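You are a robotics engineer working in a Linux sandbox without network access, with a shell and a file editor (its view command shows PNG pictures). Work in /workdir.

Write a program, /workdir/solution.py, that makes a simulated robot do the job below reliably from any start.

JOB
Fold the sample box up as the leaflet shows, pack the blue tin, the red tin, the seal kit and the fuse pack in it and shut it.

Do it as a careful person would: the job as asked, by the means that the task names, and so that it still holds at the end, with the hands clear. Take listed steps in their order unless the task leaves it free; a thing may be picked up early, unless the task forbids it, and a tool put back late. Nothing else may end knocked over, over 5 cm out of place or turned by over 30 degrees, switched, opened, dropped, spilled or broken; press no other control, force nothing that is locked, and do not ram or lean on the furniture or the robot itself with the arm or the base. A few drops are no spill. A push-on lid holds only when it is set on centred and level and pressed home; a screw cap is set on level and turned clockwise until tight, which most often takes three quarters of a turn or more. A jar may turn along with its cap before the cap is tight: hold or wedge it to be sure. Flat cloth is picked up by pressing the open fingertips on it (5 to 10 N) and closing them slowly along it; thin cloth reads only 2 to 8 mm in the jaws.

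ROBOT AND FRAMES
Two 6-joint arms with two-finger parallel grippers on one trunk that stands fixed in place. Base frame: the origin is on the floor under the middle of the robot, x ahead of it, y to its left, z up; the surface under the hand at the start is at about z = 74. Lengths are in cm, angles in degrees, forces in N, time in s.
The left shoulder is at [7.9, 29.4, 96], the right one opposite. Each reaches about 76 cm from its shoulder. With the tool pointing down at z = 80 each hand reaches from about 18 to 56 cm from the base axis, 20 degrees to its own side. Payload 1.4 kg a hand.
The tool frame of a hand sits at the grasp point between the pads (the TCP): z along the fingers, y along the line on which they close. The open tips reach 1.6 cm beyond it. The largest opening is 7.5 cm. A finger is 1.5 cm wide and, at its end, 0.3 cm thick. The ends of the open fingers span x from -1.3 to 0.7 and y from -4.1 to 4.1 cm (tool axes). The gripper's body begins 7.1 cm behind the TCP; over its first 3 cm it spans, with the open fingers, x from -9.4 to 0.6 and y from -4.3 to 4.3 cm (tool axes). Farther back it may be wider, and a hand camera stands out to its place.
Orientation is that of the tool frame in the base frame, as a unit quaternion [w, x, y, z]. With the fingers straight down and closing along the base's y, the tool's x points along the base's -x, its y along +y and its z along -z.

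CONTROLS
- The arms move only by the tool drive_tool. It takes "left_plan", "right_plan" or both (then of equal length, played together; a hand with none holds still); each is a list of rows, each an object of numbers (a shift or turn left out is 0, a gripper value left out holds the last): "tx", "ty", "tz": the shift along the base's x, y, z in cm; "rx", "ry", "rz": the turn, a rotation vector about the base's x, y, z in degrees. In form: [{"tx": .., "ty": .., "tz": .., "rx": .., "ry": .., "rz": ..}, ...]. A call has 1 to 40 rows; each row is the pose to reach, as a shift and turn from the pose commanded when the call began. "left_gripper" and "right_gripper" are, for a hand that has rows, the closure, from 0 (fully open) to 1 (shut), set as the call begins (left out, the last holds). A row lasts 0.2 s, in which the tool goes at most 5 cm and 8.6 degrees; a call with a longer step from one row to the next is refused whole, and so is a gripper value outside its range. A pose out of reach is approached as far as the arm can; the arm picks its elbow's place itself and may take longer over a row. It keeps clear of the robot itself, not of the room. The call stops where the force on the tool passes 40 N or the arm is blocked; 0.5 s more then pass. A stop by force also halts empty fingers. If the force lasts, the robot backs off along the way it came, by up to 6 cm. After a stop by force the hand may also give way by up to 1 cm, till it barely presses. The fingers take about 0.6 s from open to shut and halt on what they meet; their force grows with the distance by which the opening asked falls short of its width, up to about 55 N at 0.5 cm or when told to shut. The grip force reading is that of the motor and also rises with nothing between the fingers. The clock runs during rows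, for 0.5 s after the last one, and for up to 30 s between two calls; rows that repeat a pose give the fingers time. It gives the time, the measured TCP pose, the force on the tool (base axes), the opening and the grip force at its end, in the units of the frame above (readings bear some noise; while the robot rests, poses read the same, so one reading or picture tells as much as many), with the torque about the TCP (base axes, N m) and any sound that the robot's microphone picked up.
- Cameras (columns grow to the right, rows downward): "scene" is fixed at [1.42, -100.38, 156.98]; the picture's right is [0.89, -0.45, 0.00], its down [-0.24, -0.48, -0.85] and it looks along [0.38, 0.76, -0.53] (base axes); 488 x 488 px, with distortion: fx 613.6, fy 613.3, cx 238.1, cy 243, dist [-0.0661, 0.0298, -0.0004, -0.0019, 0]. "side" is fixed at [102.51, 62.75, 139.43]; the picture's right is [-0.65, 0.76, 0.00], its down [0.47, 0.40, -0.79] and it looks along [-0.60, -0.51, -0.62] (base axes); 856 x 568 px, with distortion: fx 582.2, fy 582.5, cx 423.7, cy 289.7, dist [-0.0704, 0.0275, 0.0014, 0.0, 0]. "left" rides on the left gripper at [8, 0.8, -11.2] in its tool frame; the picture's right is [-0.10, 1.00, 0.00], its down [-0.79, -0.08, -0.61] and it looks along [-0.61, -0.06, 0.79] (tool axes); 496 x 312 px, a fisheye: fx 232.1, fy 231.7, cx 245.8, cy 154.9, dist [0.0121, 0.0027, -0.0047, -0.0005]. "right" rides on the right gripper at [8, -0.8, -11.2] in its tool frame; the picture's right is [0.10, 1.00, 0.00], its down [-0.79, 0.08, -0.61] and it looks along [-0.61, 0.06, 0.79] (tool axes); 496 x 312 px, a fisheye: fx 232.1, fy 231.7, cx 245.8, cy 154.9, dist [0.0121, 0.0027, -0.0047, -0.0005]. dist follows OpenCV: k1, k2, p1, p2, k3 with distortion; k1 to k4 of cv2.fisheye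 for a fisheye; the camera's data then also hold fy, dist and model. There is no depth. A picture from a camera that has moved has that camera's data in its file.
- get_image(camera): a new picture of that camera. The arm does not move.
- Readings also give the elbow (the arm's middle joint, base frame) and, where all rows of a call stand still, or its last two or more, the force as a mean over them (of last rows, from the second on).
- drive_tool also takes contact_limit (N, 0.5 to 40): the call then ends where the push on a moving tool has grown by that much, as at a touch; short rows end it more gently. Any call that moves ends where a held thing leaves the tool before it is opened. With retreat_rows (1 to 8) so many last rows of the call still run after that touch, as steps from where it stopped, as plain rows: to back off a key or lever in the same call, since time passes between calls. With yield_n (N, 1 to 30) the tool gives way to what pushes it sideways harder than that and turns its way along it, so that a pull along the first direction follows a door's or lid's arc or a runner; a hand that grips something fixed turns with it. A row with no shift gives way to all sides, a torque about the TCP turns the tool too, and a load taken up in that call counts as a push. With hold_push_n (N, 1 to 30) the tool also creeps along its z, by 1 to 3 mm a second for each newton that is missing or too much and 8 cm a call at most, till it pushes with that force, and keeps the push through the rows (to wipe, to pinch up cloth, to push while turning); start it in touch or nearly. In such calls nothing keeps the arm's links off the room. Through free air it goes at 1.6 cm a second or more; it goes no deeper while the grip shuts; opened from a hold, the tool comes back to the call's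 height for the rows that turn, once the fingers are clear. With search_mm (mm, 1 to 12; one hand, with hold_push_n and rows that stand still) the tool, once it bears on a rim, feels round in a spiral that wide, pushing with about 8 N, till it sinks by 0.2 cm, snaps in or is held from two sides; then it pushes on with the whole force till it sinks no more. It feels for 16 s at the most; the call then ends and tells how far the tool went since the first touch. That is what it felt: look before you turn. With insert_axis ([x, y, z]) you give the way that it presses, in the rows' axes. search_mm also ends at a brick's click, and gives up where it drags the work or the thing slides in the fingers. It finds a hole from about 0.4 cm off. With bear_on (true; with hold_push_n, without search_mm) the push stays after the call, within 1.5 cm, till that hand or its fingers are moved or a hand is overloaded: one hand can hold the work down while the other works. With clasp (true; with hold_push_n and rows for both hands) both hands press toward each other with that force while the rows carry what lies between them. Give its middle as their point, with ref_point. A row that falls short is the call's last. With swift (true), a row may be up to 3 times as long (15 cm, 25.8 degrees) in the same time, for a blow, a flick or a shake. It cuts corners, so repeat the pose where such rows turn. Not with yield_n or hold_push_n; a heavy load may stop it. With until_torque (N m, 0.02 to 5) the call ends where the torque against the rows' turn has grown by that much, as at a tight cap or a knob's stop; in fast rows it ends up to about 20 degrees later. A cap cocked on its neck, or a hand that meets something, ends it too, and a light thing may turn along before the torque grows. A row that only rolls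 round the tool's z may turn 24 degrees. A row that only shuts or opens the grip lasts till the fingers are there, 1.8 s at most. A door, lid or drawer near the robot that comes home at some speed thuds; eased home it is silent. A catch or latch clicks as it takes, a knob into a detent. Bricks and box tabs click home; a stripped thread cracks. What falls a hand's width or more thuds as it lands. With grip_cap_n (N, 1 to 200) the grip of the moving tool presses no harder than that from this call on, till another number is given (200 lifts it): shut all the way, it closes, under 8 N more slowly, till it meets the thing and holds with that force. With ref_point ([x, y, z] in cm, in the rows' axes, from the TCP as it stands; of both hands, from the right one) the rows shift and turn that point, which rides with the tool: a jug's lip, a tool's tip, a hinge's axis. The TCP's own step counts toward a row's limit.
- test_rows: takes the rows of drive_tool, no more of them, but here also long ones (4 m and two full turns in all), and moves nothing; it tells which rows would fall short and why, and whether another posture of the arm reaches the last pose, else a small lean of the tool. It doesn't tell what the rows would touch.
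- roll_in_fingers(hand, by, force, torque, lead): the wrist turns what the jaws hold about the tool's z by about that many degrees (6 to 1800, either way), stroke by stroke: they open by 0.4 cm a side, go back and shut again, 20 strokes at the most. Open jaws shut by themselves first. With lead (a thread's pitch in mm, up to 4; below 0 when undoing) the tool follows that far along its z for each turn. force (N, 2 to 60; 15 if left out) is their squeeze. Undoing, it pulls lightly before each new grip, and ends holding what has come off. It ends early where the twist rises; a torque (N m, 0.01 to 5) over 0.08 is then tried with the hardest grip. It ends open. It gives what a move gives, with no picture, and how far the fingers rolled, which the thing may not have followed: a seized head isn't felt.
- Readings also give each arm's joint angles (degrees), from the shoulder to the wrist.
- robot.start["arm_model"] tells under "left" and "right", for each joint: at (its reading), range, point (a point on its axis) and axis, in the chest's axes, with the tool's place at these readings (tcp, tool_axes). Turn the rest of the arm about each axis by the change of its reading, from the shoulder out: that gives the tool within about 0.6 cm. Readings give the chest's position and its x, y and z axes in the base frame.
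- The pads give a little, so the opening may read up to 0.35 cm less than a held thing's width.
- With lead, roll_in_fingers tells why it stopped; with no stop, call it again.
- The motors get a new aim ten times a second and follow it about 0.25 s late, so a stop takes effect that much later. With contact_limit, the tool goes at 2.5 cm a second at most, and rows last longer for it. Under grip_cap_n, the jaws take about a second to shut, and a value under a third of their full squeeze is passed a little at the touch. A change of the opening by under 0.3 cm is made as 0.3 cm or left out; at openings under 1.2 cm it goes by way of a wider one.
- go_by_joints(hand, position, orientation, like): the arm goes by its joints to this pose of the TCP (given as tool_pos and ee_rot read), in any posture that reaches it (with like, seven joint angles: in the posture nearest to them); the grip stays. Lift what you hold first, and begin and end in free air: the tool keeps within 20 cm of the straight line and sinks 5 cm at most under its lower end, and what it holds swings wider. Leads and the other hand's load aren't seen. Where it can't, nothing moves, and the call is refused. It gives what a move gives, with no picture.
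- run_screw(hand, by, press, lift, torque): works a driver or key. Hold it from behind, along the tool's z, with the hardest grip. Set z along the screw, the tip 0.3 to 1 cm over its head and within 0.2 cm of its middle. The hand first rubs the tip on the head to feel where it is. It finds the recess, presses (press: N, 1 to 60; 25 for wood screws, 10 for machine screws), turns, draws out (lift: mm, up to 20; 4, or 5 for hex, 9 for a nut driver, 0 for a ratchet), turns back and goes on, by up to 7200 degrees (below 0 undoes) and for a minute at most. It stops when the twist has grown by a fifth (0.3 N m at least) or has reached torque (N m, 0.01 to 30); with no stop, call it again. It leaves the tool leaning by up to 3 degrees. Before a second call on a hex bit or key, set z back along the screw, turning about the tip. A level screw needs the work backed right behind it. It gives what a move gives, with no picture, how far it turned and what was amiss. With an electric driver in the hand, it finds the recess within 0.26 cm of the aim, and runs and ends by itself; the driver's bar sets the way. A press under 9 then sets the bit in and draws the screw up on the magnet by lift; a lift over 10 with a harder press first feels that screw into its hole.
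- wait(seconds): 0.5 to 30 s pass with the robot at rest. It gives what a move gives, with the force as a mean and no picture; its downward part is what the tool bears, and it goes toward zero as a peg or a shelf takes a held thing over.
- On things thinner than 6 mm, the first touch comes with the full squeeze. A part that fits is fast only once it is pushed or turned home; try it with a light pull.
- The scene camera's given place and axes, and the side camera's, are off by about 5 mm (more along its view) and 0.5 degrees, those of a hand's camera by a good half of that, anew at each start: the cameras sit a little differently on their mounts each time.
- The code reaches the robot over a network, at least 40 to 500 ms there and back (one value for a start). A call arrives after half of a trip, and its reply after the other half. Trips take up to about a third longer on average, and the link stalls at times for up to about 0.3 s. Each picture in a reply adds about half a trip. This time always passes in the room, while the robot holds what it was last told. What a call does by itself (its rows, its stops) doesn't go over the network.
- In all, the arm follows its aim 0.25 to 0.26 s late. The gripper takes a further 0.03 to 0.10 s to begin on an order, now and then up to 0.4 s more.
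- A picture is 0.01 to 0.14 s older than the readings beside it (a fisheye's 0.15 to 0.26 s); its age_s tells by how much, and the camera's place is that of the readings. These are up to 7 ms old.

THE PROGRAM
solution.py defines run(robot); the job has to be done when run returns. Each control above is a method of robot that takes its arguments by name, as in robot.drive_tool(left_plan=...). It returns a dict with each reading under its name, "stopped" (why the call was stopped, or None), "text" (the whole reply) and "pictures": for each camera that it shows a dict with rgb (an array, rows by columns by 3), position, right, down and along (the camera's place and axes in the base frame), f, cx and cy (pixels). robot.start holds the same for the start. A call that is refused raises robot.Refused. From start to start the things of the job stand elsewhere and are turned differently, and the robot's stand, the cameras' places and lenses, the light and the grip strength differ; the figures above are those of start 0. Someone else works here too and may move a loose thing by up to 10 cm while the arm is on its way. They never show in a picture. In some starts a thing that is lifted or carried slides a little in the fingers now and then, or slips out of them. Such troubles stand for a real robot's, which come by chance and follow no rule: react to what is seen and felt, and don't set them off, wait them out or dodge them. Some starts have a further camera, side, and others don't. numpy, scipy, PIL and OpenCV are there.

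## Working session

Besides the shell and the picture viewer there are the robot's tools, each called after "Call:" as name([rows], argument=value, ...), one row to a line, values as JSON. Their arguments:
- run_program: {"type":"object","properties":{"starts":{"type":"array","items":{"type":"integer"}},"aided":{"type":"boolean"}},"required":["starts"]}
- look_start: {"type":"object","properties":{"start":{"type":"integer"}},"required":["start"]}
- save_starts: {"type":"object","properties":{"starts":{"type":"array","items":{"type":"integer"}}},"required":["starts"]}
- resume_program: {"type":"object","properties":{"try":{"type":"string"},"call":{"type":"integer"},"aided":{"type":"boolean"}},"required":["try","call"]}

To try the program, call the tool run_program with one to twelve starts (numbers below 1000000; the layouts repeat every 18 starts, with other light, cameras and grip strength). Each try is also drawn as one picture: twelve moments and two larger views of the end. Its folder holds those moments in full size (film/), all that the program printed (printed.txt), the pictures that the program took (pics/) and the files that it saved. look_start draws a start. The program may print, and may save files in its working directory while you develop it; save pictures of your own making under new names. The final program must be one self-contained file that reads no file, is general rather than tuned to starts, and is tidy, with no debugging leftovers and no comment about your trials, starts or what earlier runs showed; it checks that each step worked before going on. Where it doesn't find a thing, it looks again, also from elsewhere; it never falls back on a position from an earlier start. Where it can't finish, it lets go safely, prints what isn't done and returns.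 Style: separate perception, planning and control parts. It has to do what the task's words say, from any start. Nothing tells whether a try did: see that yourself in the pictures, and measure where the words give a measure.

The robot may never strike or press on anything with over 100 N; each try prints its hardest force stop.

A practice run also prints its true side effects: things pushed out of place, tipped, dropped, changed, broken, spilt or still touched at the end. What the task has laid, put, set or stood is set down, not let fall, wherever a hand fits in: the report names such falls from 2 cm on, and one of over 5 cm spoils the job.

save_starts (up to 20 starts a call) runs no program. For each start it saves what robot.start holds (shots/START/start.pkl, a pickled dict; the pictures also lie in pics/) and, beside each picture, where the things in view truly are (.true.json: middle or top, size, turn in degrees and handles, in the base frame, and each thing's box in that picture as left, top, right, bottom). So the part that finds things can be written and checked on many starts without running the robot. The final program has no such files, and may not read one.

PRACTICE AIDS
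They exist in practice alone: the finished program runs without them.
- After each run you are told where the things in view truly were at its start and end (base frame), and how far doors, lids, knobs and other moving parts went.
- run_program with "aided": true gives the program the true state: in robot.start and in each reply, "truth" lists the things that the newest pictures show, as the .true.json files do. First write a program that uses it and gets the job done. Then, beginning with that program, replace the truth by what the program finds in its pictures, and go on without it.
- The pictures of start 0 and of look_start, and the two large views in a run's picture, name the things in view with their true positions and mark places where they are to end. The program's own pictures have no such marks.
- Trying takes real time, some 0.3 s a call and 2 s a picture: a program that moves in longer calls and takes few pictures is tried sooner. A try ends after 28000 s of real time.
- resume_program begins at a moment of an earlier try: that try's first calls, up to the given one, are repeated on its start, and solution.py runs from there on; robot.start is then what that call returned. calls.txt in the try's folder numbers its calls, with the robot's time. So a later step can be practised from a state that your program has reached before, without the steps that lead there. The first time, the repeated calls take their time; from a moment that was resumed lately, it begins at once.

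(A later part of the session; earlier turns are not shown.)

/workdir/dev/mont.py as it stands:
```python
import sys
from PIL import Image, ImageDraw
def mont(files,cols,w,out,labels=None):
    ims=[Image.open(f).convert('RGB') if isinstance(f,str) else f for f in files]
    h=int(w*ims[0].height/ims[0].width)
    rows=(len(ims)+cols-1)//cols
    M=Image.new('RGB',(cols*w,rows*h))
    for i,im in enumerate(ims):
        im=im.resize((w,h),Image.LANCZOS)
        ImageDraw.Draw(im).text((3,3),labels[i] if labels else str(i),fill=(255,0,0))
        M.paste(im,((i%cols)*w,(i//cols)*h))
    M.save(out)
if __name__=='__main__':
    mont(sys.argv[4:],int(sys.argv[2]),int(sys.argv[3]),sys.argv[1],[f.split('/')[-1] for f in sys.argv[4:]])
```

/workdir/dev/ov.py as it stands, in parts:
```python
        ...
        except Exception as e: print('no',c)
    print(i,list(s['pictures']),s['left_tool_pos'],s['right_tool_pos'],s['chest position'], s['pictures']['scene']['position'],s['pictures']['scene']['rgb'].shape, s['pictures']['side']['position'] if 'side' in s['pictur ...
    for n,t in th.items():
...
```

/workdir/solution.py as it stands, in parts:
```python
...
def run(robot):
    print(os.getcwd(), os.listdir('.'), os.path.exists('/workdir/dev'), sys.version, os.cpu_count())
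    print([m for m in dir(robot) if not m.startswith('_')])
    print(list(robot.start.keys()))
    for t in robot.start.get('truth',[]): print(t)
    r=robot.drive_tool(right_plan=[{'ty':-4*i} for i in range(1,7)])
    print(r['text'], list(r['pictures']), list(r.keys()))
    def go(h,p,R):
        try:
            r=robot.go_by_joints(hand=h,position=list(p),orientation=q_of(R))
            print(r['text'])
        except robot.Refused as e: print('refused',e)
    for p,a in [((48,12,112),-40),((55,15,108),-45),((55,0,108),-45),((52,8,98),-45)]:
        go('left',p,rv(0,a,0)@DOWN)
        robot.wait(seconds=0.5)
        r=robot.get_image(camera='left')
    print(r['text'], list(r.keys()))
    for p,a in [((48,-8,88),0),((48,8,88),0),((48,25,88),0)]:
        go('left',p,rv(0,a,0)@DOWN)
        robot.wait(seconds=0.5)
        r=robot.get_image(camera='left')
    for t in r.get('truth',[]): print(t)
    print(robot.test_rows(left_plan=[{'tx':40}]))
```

View /workdir/view/a.png

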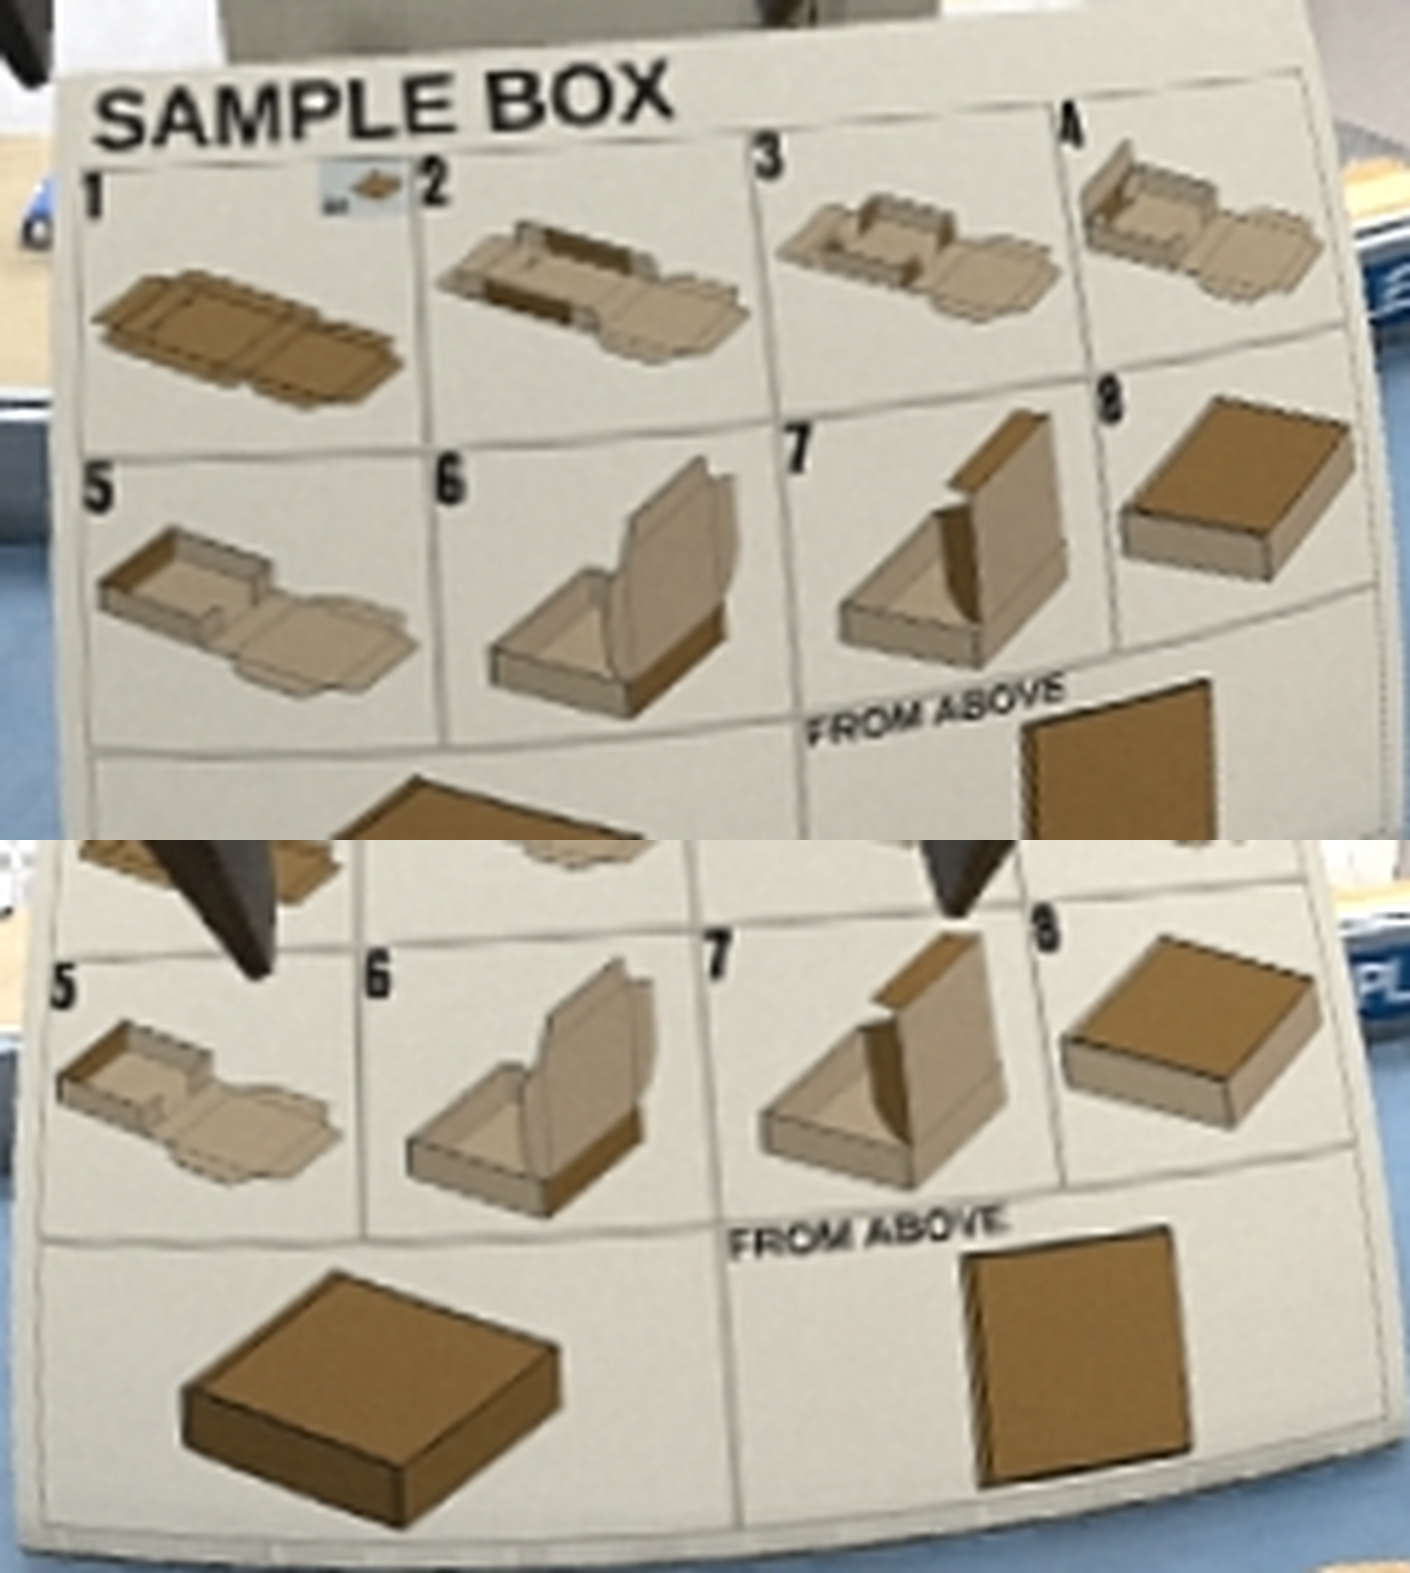

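```bash
cd /workdir; cat > dev/cam.py <<'E'
import numpy as np, cv2, json, pickle
from PIL import Image
def project(c,P):
    P=np.asarray(P,float)-np.asarray(c['position'])
    x=P@np.asarray(c['right']);y=P@np.asarray(c['down']);z=P@np.asarray(c['along'])
    k=c['dist']
    if c['model']=='fisheye':
        r=np.hypot(x,y)+1e-12; th=np.arctan2(r,z); t2=th*th
        d=th*(1+t2*(k[0]+t2*(k[1]+t2*(k[2]+t2*k[3]))))/r
        a,b=x*d,y*d
    else:
        x=x/z;y=y/z;r2=x*x+y*y; g=1+r2*(k[0]+r2*(k[1]+r2*k[4]))
        a=x*g+2*k[2]*x*y+k[3]*(r2+2*x*x); b=y*g+k[2]*(r2+2*y*y)+2*k[3]*x*y
    return np.stack([c['f']*a+c['cx'],c['fy']*b+c['cy']],-1)
def loadpic(p):
    c=json.load(open(p[:-4]+'.json')); c['rgb']=np.array(Image.open(p).convert('RGB')); return c
def truth(i):
    th={}
    for c in ['scene','side','left','right']:
        for t in json.load(open(f'/workdir/shots/{i}/pics/000_{c}.true.json'))['things']: th[t['name']]=t
    return th
def start(i): return pickle.load(open(f'/workdir/shots/{i}/start.pkl','rb'))
def rect(c,ctr,yaw,ur,vr,ppc,z=74.3):
    u=np.arange(ur[0],ur[1],1/ppc); v=np.arange(vr[0],vr[1],1/ppc)
    V,U=np.meshgrid(v,u); a=np.radians(yaw)
    P=np.stack([ctr[0]+U*np.cos(a)-V*np.sin(a),ctr[1]+U*np.sin(a)+V*np.cos(a),0*U+z],-1)
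    m=project(c,P).astype(np.float32)
    return cv2.remap(c['rgb'],m[...,0],m[...,1],cv2.INTER_CUBIC)
E
cat > dev/geo.py <<'E'
import sys; sys.path.insert(0,'/workdir/dev')
from cam import *
acc={}
for i in range(18):
    th=truth(i); b=th['sample box']; a=np.radians(b['yaw']); R=np.array([[np.cos(a),np.sin(a)],[-np.sin(a),np.cos(a)]])
    for n,t in th.items():
        if 'moves' in t:
            for k in ['pivot','centre']:
                acc.setdefault((n,k),[]).append(R@(np.array(t[k][:2])-b['centre'][:2]))
            if 'handles' in t: acc.setdefault((n,'handle'),[]).append(R@(np.array(t['handles'][0][:2])-b['centre'][:2]))
for k in sorted(acc): print(k,np.round(np.mean(acc[k],0),2),len(acc[k]))
ims=[]
for i,c in [(1,'scene'),(2,'scene'),(3,'scene'),(6,'scene'),(7,'scene'),(9,'scene'),(11,'scene'),(15,'scene'),(5,'scene'),(0,'side'),(8,'side'),(11,'side'),(17,'side')]:
    b=truth(i)['sample box']; ims.append(rect(start(i)['pictures'][c],b['centre'],b['yaw'],(-18,18),(-23,39),25))
def feat(im): im=im.astype(np.float32); return cv2.GaussianBlur(np.clip((im[...,0]-im[...,2])/60,-1,1),(0,0),3)
ref=feat(ims[0]); Ws=[]
for im in ims:
    W=np.eye(2,3,dtype=np.float32); cc,W=cv2.findTransformECC(ref,feat(im),W,cv2.MOTION_AFFINE,(3,100,1e-5)); Ws.append(np.vstack([W,[0,0,1]]))
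Wm=np.mean(Ws,0)
out=np.mean([cv2.warpAffine(im,(W@np.linalg.inv(Wm))[:2],im.shape[1::-1],flags=cv2.INTER_LINEAR|cv2.WARP_INVERSE_MAP) for im,W in zip(ims,Ws)],0).astype(np.uint8)
np.save('view/avg.npy',out)
for v in range(-22,39,2):
    x=int((v+23)*25); cv2.line(out,(x,0),(x,12),(0,0,0)); cv2.putText(out,str(v),(x-8,26),0,.4,(0,0,0))
for u in range(-16,18,2):
    y=int((u+18)*25); cv2.line(out,(0,y),(12,y),(0,0,0)); cv2.putText(out,str(u),(14,y+4),0,.4,(0,0,0))
Image.fromarray(out).save('view/a.png')
E
python3 dev/geo.py
```

```text
('sample box back wall', 'centre') [ 0.03 11.64] 17
('sample box back wall', 'pivot') [0.01 9.16] 17
('sample box front wall', 'centre') [ -0.02 -11.64] 17
('sample box front wall', 'pivot') [-0.02 -9.17] 17
('sample box inner wall', 'centre') [ -0.05 -17.16] 17
('sample box inner wall', 'handle') [ -0.06 -18.77] 17
('sample box inner wall', 'pivot') [ -0.03 -14.74] 17
('sample box left back ear', 'centre') [-12.06  11.61] 15
('sample box left back ear', 'handle') [-11.09  13.7 ] 15
('sample box left back ear', 'pivot') [-12.15   8.85] 15
('sample box left front ear', 'centre') [-12.12 -11.72] 16
('sample box left front ear', 'handle') [-11.14 -13.99] 16
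('sample box left front ear', 'pivot') [-12.2   -8.79] 16
('sample box left lid wing', 'centre') [-11.02  23.09] 13
('sample box left lid wing', 'handle') [-12.4   24.21] 13
('sample box left lid wing', 'pivot') [-9.12 22.77] 13
('sample box left side', 'centre') [-12.13   0.  ] 13
('sample box left side', 'pivot') [-9.65  0.  ] 13
('sample box lid', 'centre') [ 0.11 22.73] 11
('sample box lid', 'pivot') [ 0.05 14.07] 11
('sample box lid flap', 'centre') [ 0.1  33.38] 11
('sample box lid flap', 'handle') [ 0.1  34.67] 11
('sample box lid flap', 'pivot') [ 0.1  31.36] 11
('sample box right back ear', 'centre') [12.1 11.6] 4
('sample box right back ear', 'handle') [11.69 13.65] 4
('sample box right back ear', 'pivot') [12.21  8.82] 4
('sample box right front ear', 'centre') [ 12.12 -11.75] 10
('sample box right front ear', 'handle') [ 11.7  -14.02] 10
('sample box right front ear', 'pivot') [12.18 -8.83] 10
('sample box right lid wing', 'centre') [11.22 23.03] 6
('sample box right lid wing', 'handle') [12.62 24.13] 6
('sample box right lid wing', 'pivot') [ 9.3 22.7] 6
('sample box right side', 'centre') [ 1.212e+01 -1.000e-02] 9
('sample box right side', 'pivot') [9.65 0.01] 9
('sample box wall top', 'centre') [ -0.05 -14.41] 17
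('sample box wall top', 'pivot') [ -0.04 -14.07] 17
```

View /workdir/view/a.png

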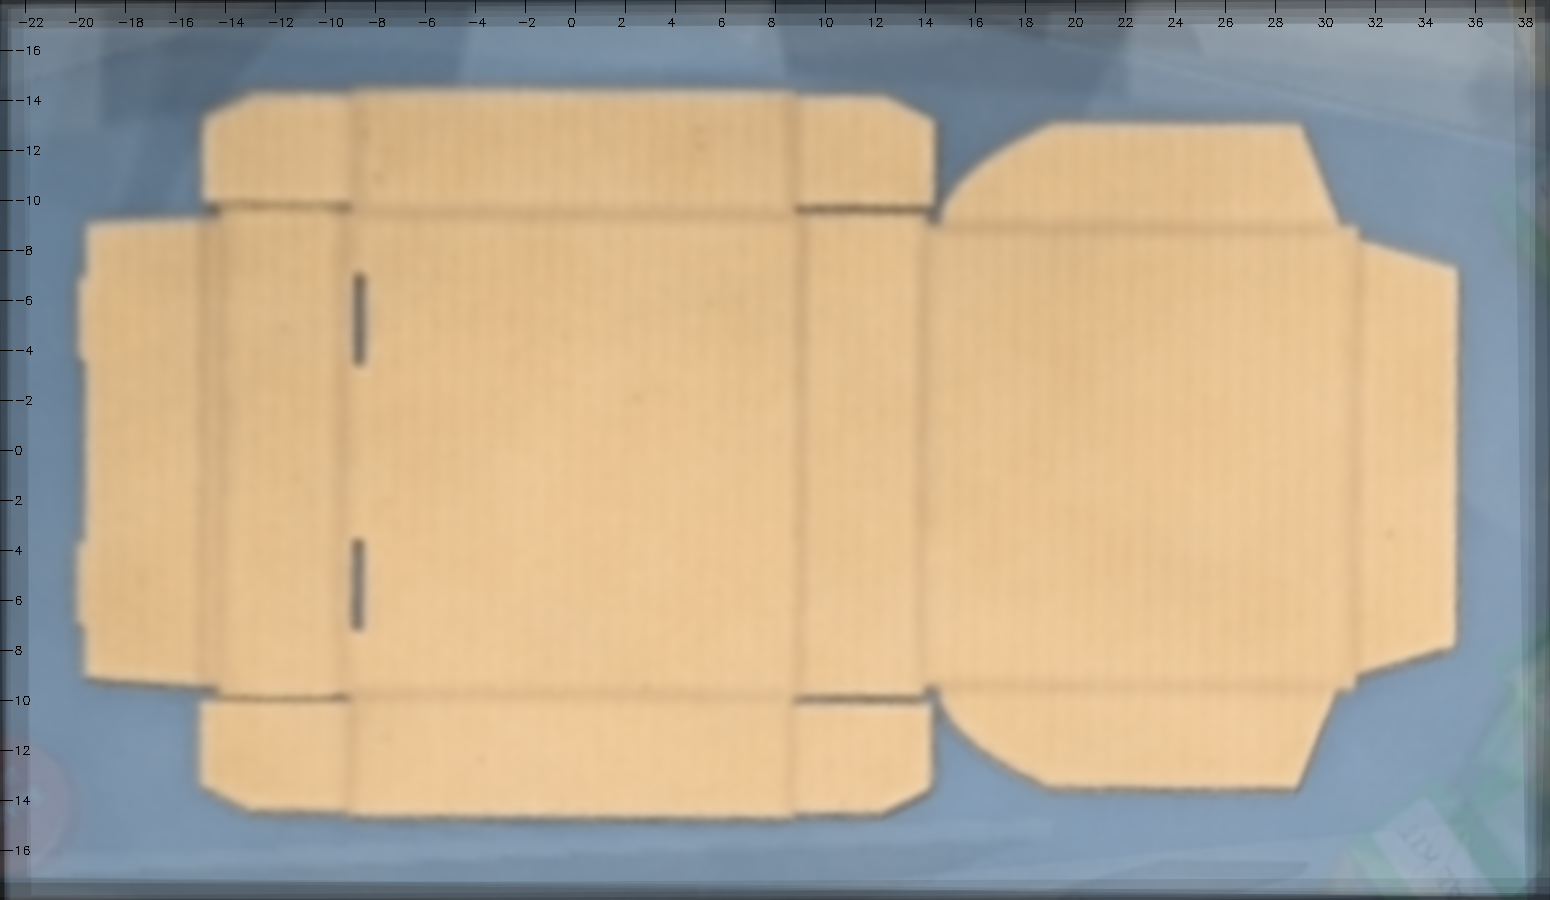

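```bash
cd /workdir; cat > dev/grip.py <<'E'
import sys; sys.path.insert(0,'/workdir/dev')
from cam import *
from mont import mont
from scipy.spatial.transform import Rotation as Rot
ims=[];lab=[]
for i,c,h in [(0,'scene','right'),(16,'scene','right'),(4,'scene','left'),(11,'scene','left'),(3,'scene','right'),(6,'side','right'),(1,'side','left'),(15,'side','left'),(1,'scene','left')]:
    s=start(i); cam=s['pictures'][c]; p=np.array(s[h+'_tool_pos']); q=s[h+'_ee_rot']; R=Rot.from_quat(q[1:]+q[:1]).as_matrix()
    m=project(cam,p+R@[-3,0,-12]); w=int(cam['f']*21/np.linalg.norm(p-cam['position']))
    x0,y0=int(m[0]-w),int(m[1]-w)
    im=Image.fromarray(cam['rgb']).crop((x0,y0,x0+2*w,y0+2*w)).resize((520,520),Image.LANCZOS)
    a=(255*(np.array(im)/255)**0.55).astype(np.uint8)
    for P in [(0,3.9,1.6),(0,-3.9,1.6),(0.6,4.3,-7.1),(-9.4,4.3,-7.1),(0.6,-4.3,-7.1),(-9.4,-4.3,-7.1),(8,0,-11.2)]:
        u=(project(cam,p+R@P)-[x0,y0]+.5)*260/w; cv2.circle(a,(int(u[0]),int(u[1])),3,(255,0,0),-1)
    ims.append(Image.fromarray(a)); lab.append(f'{i}{c}')
mont(ims,3,520,'view/a.png',lab)
E
python3 dev/grip.py
```

```text
(no output)
```

View /workdir/view/a.png

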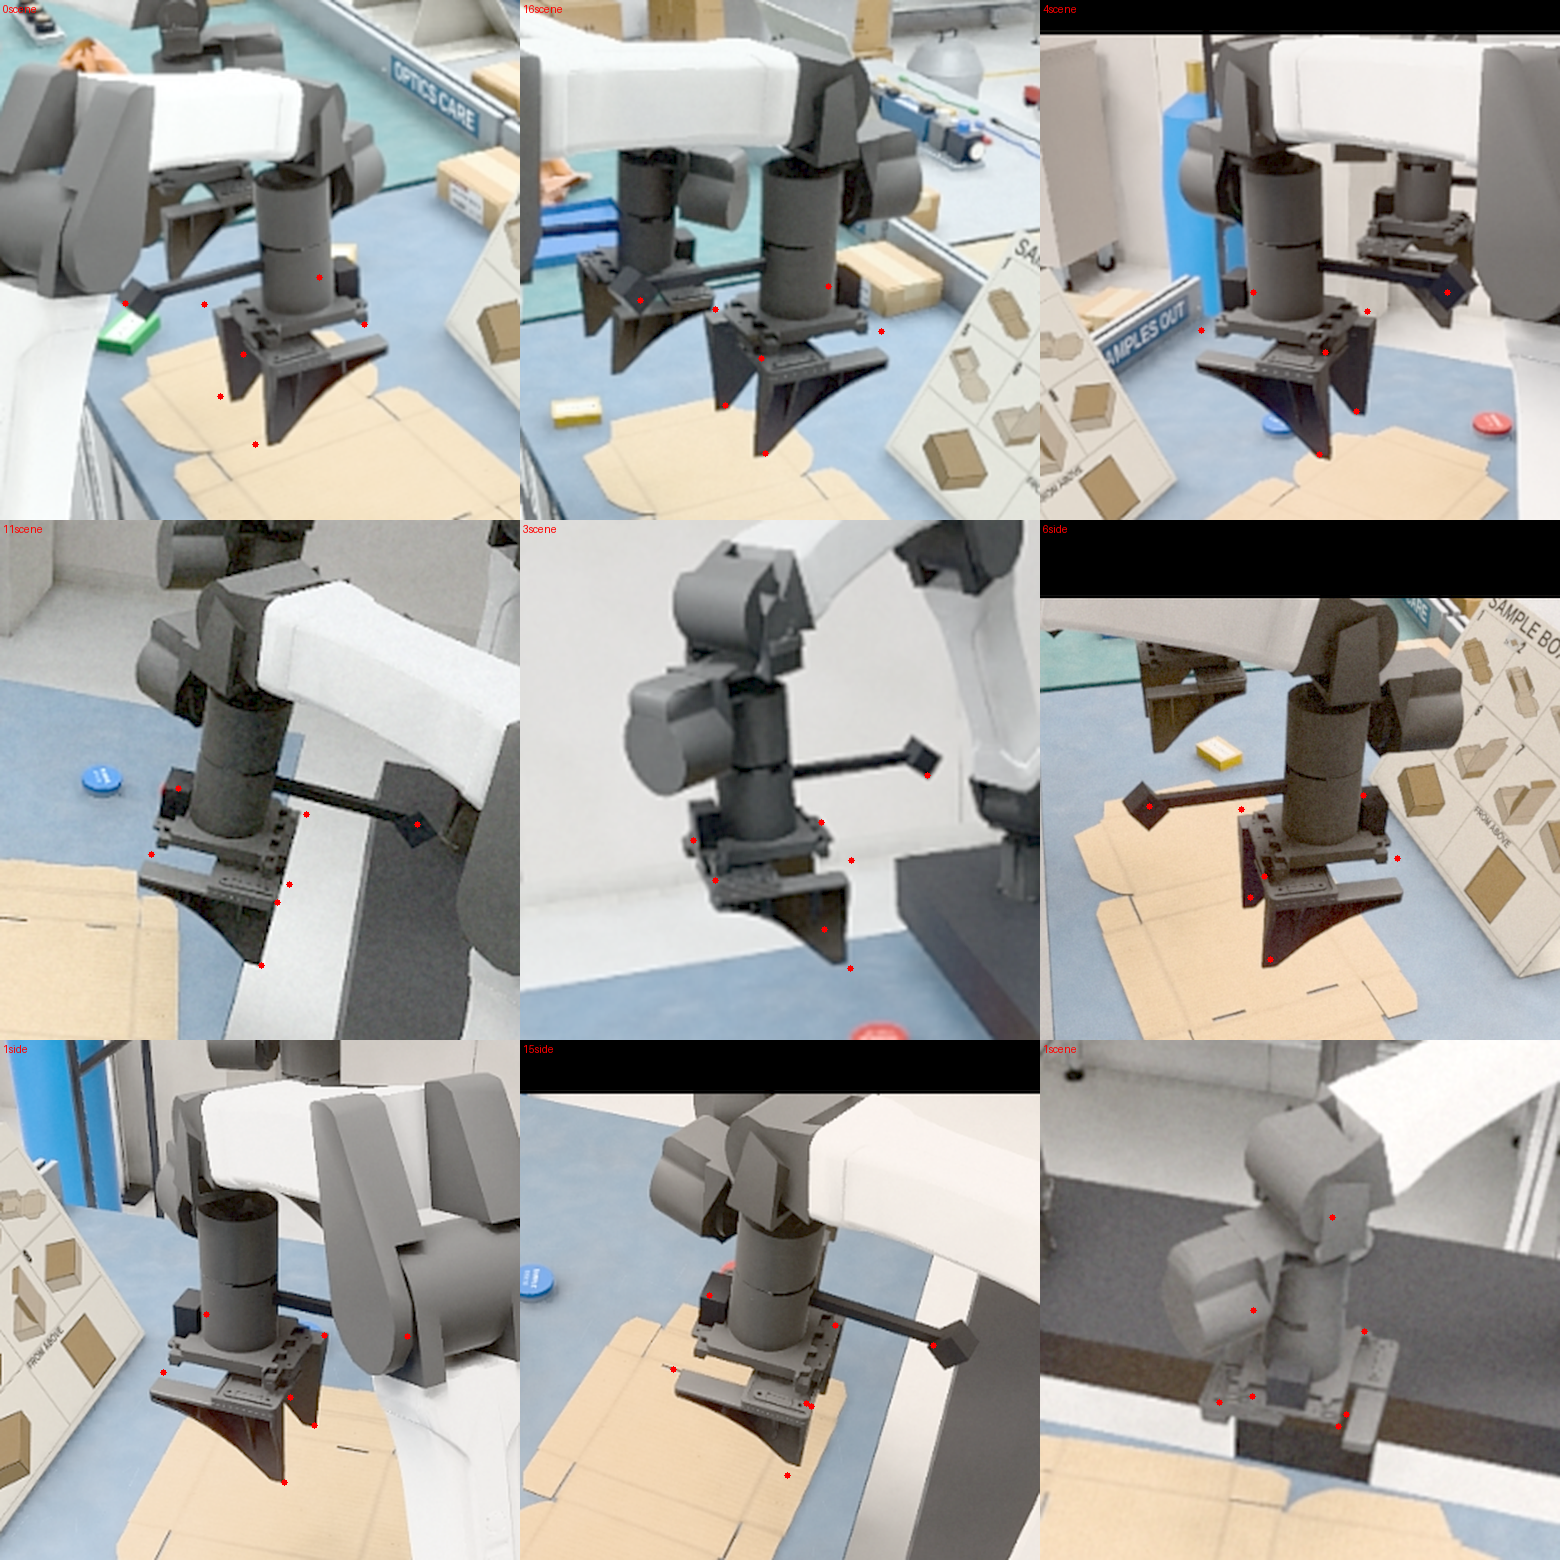

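```bash
cd /workdir; cat > dev/kin.py <<'E'
import numpy as np
from scipy.spatial.transform import Rotation as Rot
def rotv(v): return Rot.from_rotvec(np.radians(np.asarray(v,float))).as_matrix()
def rvec(R): return np.degrees(Rot.from_matrix(R).as_rotvec())
def R_of(q): return Rot.from_quat([q[1],q[2],q[3],q[0]]).as_matrix()
def q_of(R):
    q=Rot.from_matrix(R).as_quat(); return [float(q[3]),float(q[0]),float(q[1]),float(q[2])]
DOWN=np.diag([-1.,1,-1])
def axis_rot(a,deg):
    t=np.radians(deg); c,s=np.cos(t),np.sin(t); x,y,z=a; C=1-c
    return np.array([[c+x*x*C,x*y*C-z*s,x*z*C+y*s],[y*x*C+z*s,c+y*y*C,y*z*C-x*s],[z*x*C-y*s,z*y*C+x*s,c+z*z*C]])
class Chain:
    def __init__(s,start,hand):
        m=start['arm_model'][hand]; C=np.array(start['chest axes'],float).T; o=np.array(start['chest position'],float)
        s.idx=[i for i,a in enumerate(m['axis']) if np.linalg.norm(a)>.5]
        s.q0=np.array(m['at'])[s.idx]; s.lim=np.array(m['range'])[s.idx]
        s.pts=np.array(m['point'])[s.idx]@C.T+o; ax=np.array(m['axis'])[s.idx]@C.T; s.ax=ax/np.linalg.norm(ax,axis=1)[:,None]
        s.p0=C@m['tcp']+o; s.R0=Rot.from_matrix(C@np.array(m['tool_axes']).T).as_matrix()
    def fk(s,q,full=False):
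        R=np.eye(3); t=np.zeros(3); P=[];A=[]
        for p,a,d in zip(s.pts,s.ax,q-s.q0):
            P.append(R@p+t); A.append(R@a)
            Q=axis_rot(a,d); t=t+R@(p-Q@p); R=R@Q
        p=R@s.p0+t
        return (p,R@s.R0,np.array(P),np.array(A)) if full else (p,R@s.R0)
    def jac(s,q):
        p,R,P,A=s.fk(q,True)
        return p,R,np.vstack([np.cross(A,p-P).T*np.pi/180,A.T])
    def ik(s,p,R,q=None,n=40,margin=0):
        q=s.q0.copy() if q is None else np.array(q,float); w=np.array([1,1,1,.3,.3,.3])
        for _ in range(n):
            pp,RR,J=s.jac(q); e=np.r_[p-pp,rvec(R@RR.T)]*w
            if e@e<1e-4: break
            J=J*w[:,None]; d=np.linalg.solve(J.T@J+1e-4*np.eye(6),J.T@e)
            q=np.clip(q+d*min(1,25/np.abs(d).max()),s.lim[:,0]+margin,s.lim[:,1]-margin)
        return q,float(np.sqrt(e@e))
    def margin(s,q): return float(np.minimum(q-s.lim[:,0],s.lim[:,1]-q).min())
E
cat > dev/ctl.py <<'E'
import numpy as np, pickle
from kin import *
class Rig:
    def __init__(s,robot,model_start=None):
        s.r=robot; s.last=robot.start; st=model_start or robot.start
        s.ch={h:Chain(st,h) for h in ('left','right')}
        s.cmd={h:s.pose(h) for h in s.ch}; s.log=[]; s.truth={}
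        s.note(robot.start)
    def note(s,r):
        if 'left_tool_pos' in r: s.last=r
        for t in r.get('truth',[]): s.truth[t['name']]=t
        return r
    def pose(s,h): return np.array(s.last[h+'_tool_pos'],float),R_of(s.last[h+'_ee_rot'])
    def q(s,h): return np.array(s.last[h+'_joint angles'])[s.ch[h].idx]
    def force(s,h): return np.array(s.last[h+'_ft_force'])
    def rows(s,h,way,step=4.,turn=8.):
        p,R=s.cmd[h]; out=[]
        for p1,R1 in way:
            w=rvec(R1@R.T); n=max(1,int(np.ceil(max(np.linalg.norm(p1-p)/step,np.linalg.norm(w)/turn))))
            out+=[(p+(p1-p)*i/n,rotv(w*i/n)@R) for i in range(1,n+1)]; p,R=np.array(p1,float),R1
        return out
    def play(s,plans,grips={},**kw):
        n=max(len(v) for v in plans.values()); plans={h:v+[v[-1]]*(n-len(v)) for h,v in plans.items()}
        for i in range(0,n,40):
            a=dict(kw)
            for h,v in plans.items():
                p,R=s.cmd[h]
                a[h+'_plan']=[dict(zip(('tx','ty','tz','rx','ry','rz'),map(float,np.r_[p1-p,rvec(R1@R.T)]))) for p1,R1 in v[i:i+40]]
                if h in grips: a[h+'_gripper']=float(grips[h])
            r=s.note(s.r.drive_tool(**a))
            for h,v in plans.items(): s.cmd[h]=s.pose(h) if r['stopped'] else v[i:i+40][-1]
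            if r['stopped']: print('STOP',r['t'],r['stopped']); break
        return r
    def move(s,h,way,grip=None,step=4.,turn=8.,**kw):
        return s.play({h:s.rows(h,way,step,turn)},{} if grip is None else {h:grip},**kw)
    def pic(s,c):
        r=s.note(s.r.get_image(camera=c)); return r['pictures'][c]
E
cat > solution.py <<'E'
import sys; sys.path.insert(0,'/workdir/dev')
from ctl import *
def run(robot):
    g=Rig(robot); rng=np.random.default_rng(1); data=[]
    b=g.truth['sample box']; c=np.array(b['centre'])
    for h,o,sg in (('right','left',-1),('left','right',1)):
        p,R=g.cmd[o]
        g.move(o,[(np.array([p[0],p[1],100.]),R),(np.array([30.,-sg*42,100.]),DOWN)])
        n=0
        while n<16:
            R=rotv([0,0,rng.uniform(-70,70)-sg*25])@rotv([rng.uniform(-35,35),rng.uniform(-35,35),0])@DOWN
            tgt=np.array([c[0]+rng.uniform(-6,6),c[1]+rng.uniform(-10,14),74.])
            d=R@np.array([-.45,0,.89]); p=tgt-d*rng.uniform(24,34)-R@np.array([8,0,-11.2])
            q,e=g.ch[h].ik(p,R)
            if e>.05 or g.ch[h].margin(q)<6 or p[2]<84 or p[0]>54 or p[0]<22 or d[2]>-.7: continue
            n+=1
            r=g.move(h,[(p,R),(p,R)])
            pic=g.pic(h); data.append(dict(h=h,cmd=g.cmd[h],last={k:v for k,v in g.last.items() if k!='pictures'},pic=pic))
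            print(h,np.round(g.pose(h)[0]-p,2),np.round(rvec(g.pose(h)[1]@R.T),1),np.round(g.ch[h].fk(g.q(h))[0]-g.pose(h)[0],2),g.force(h))
    pickle.dump(dict(start=robot.start,data=data),open('cal.pkl','wb'))
E
```

```text
(no output)
```

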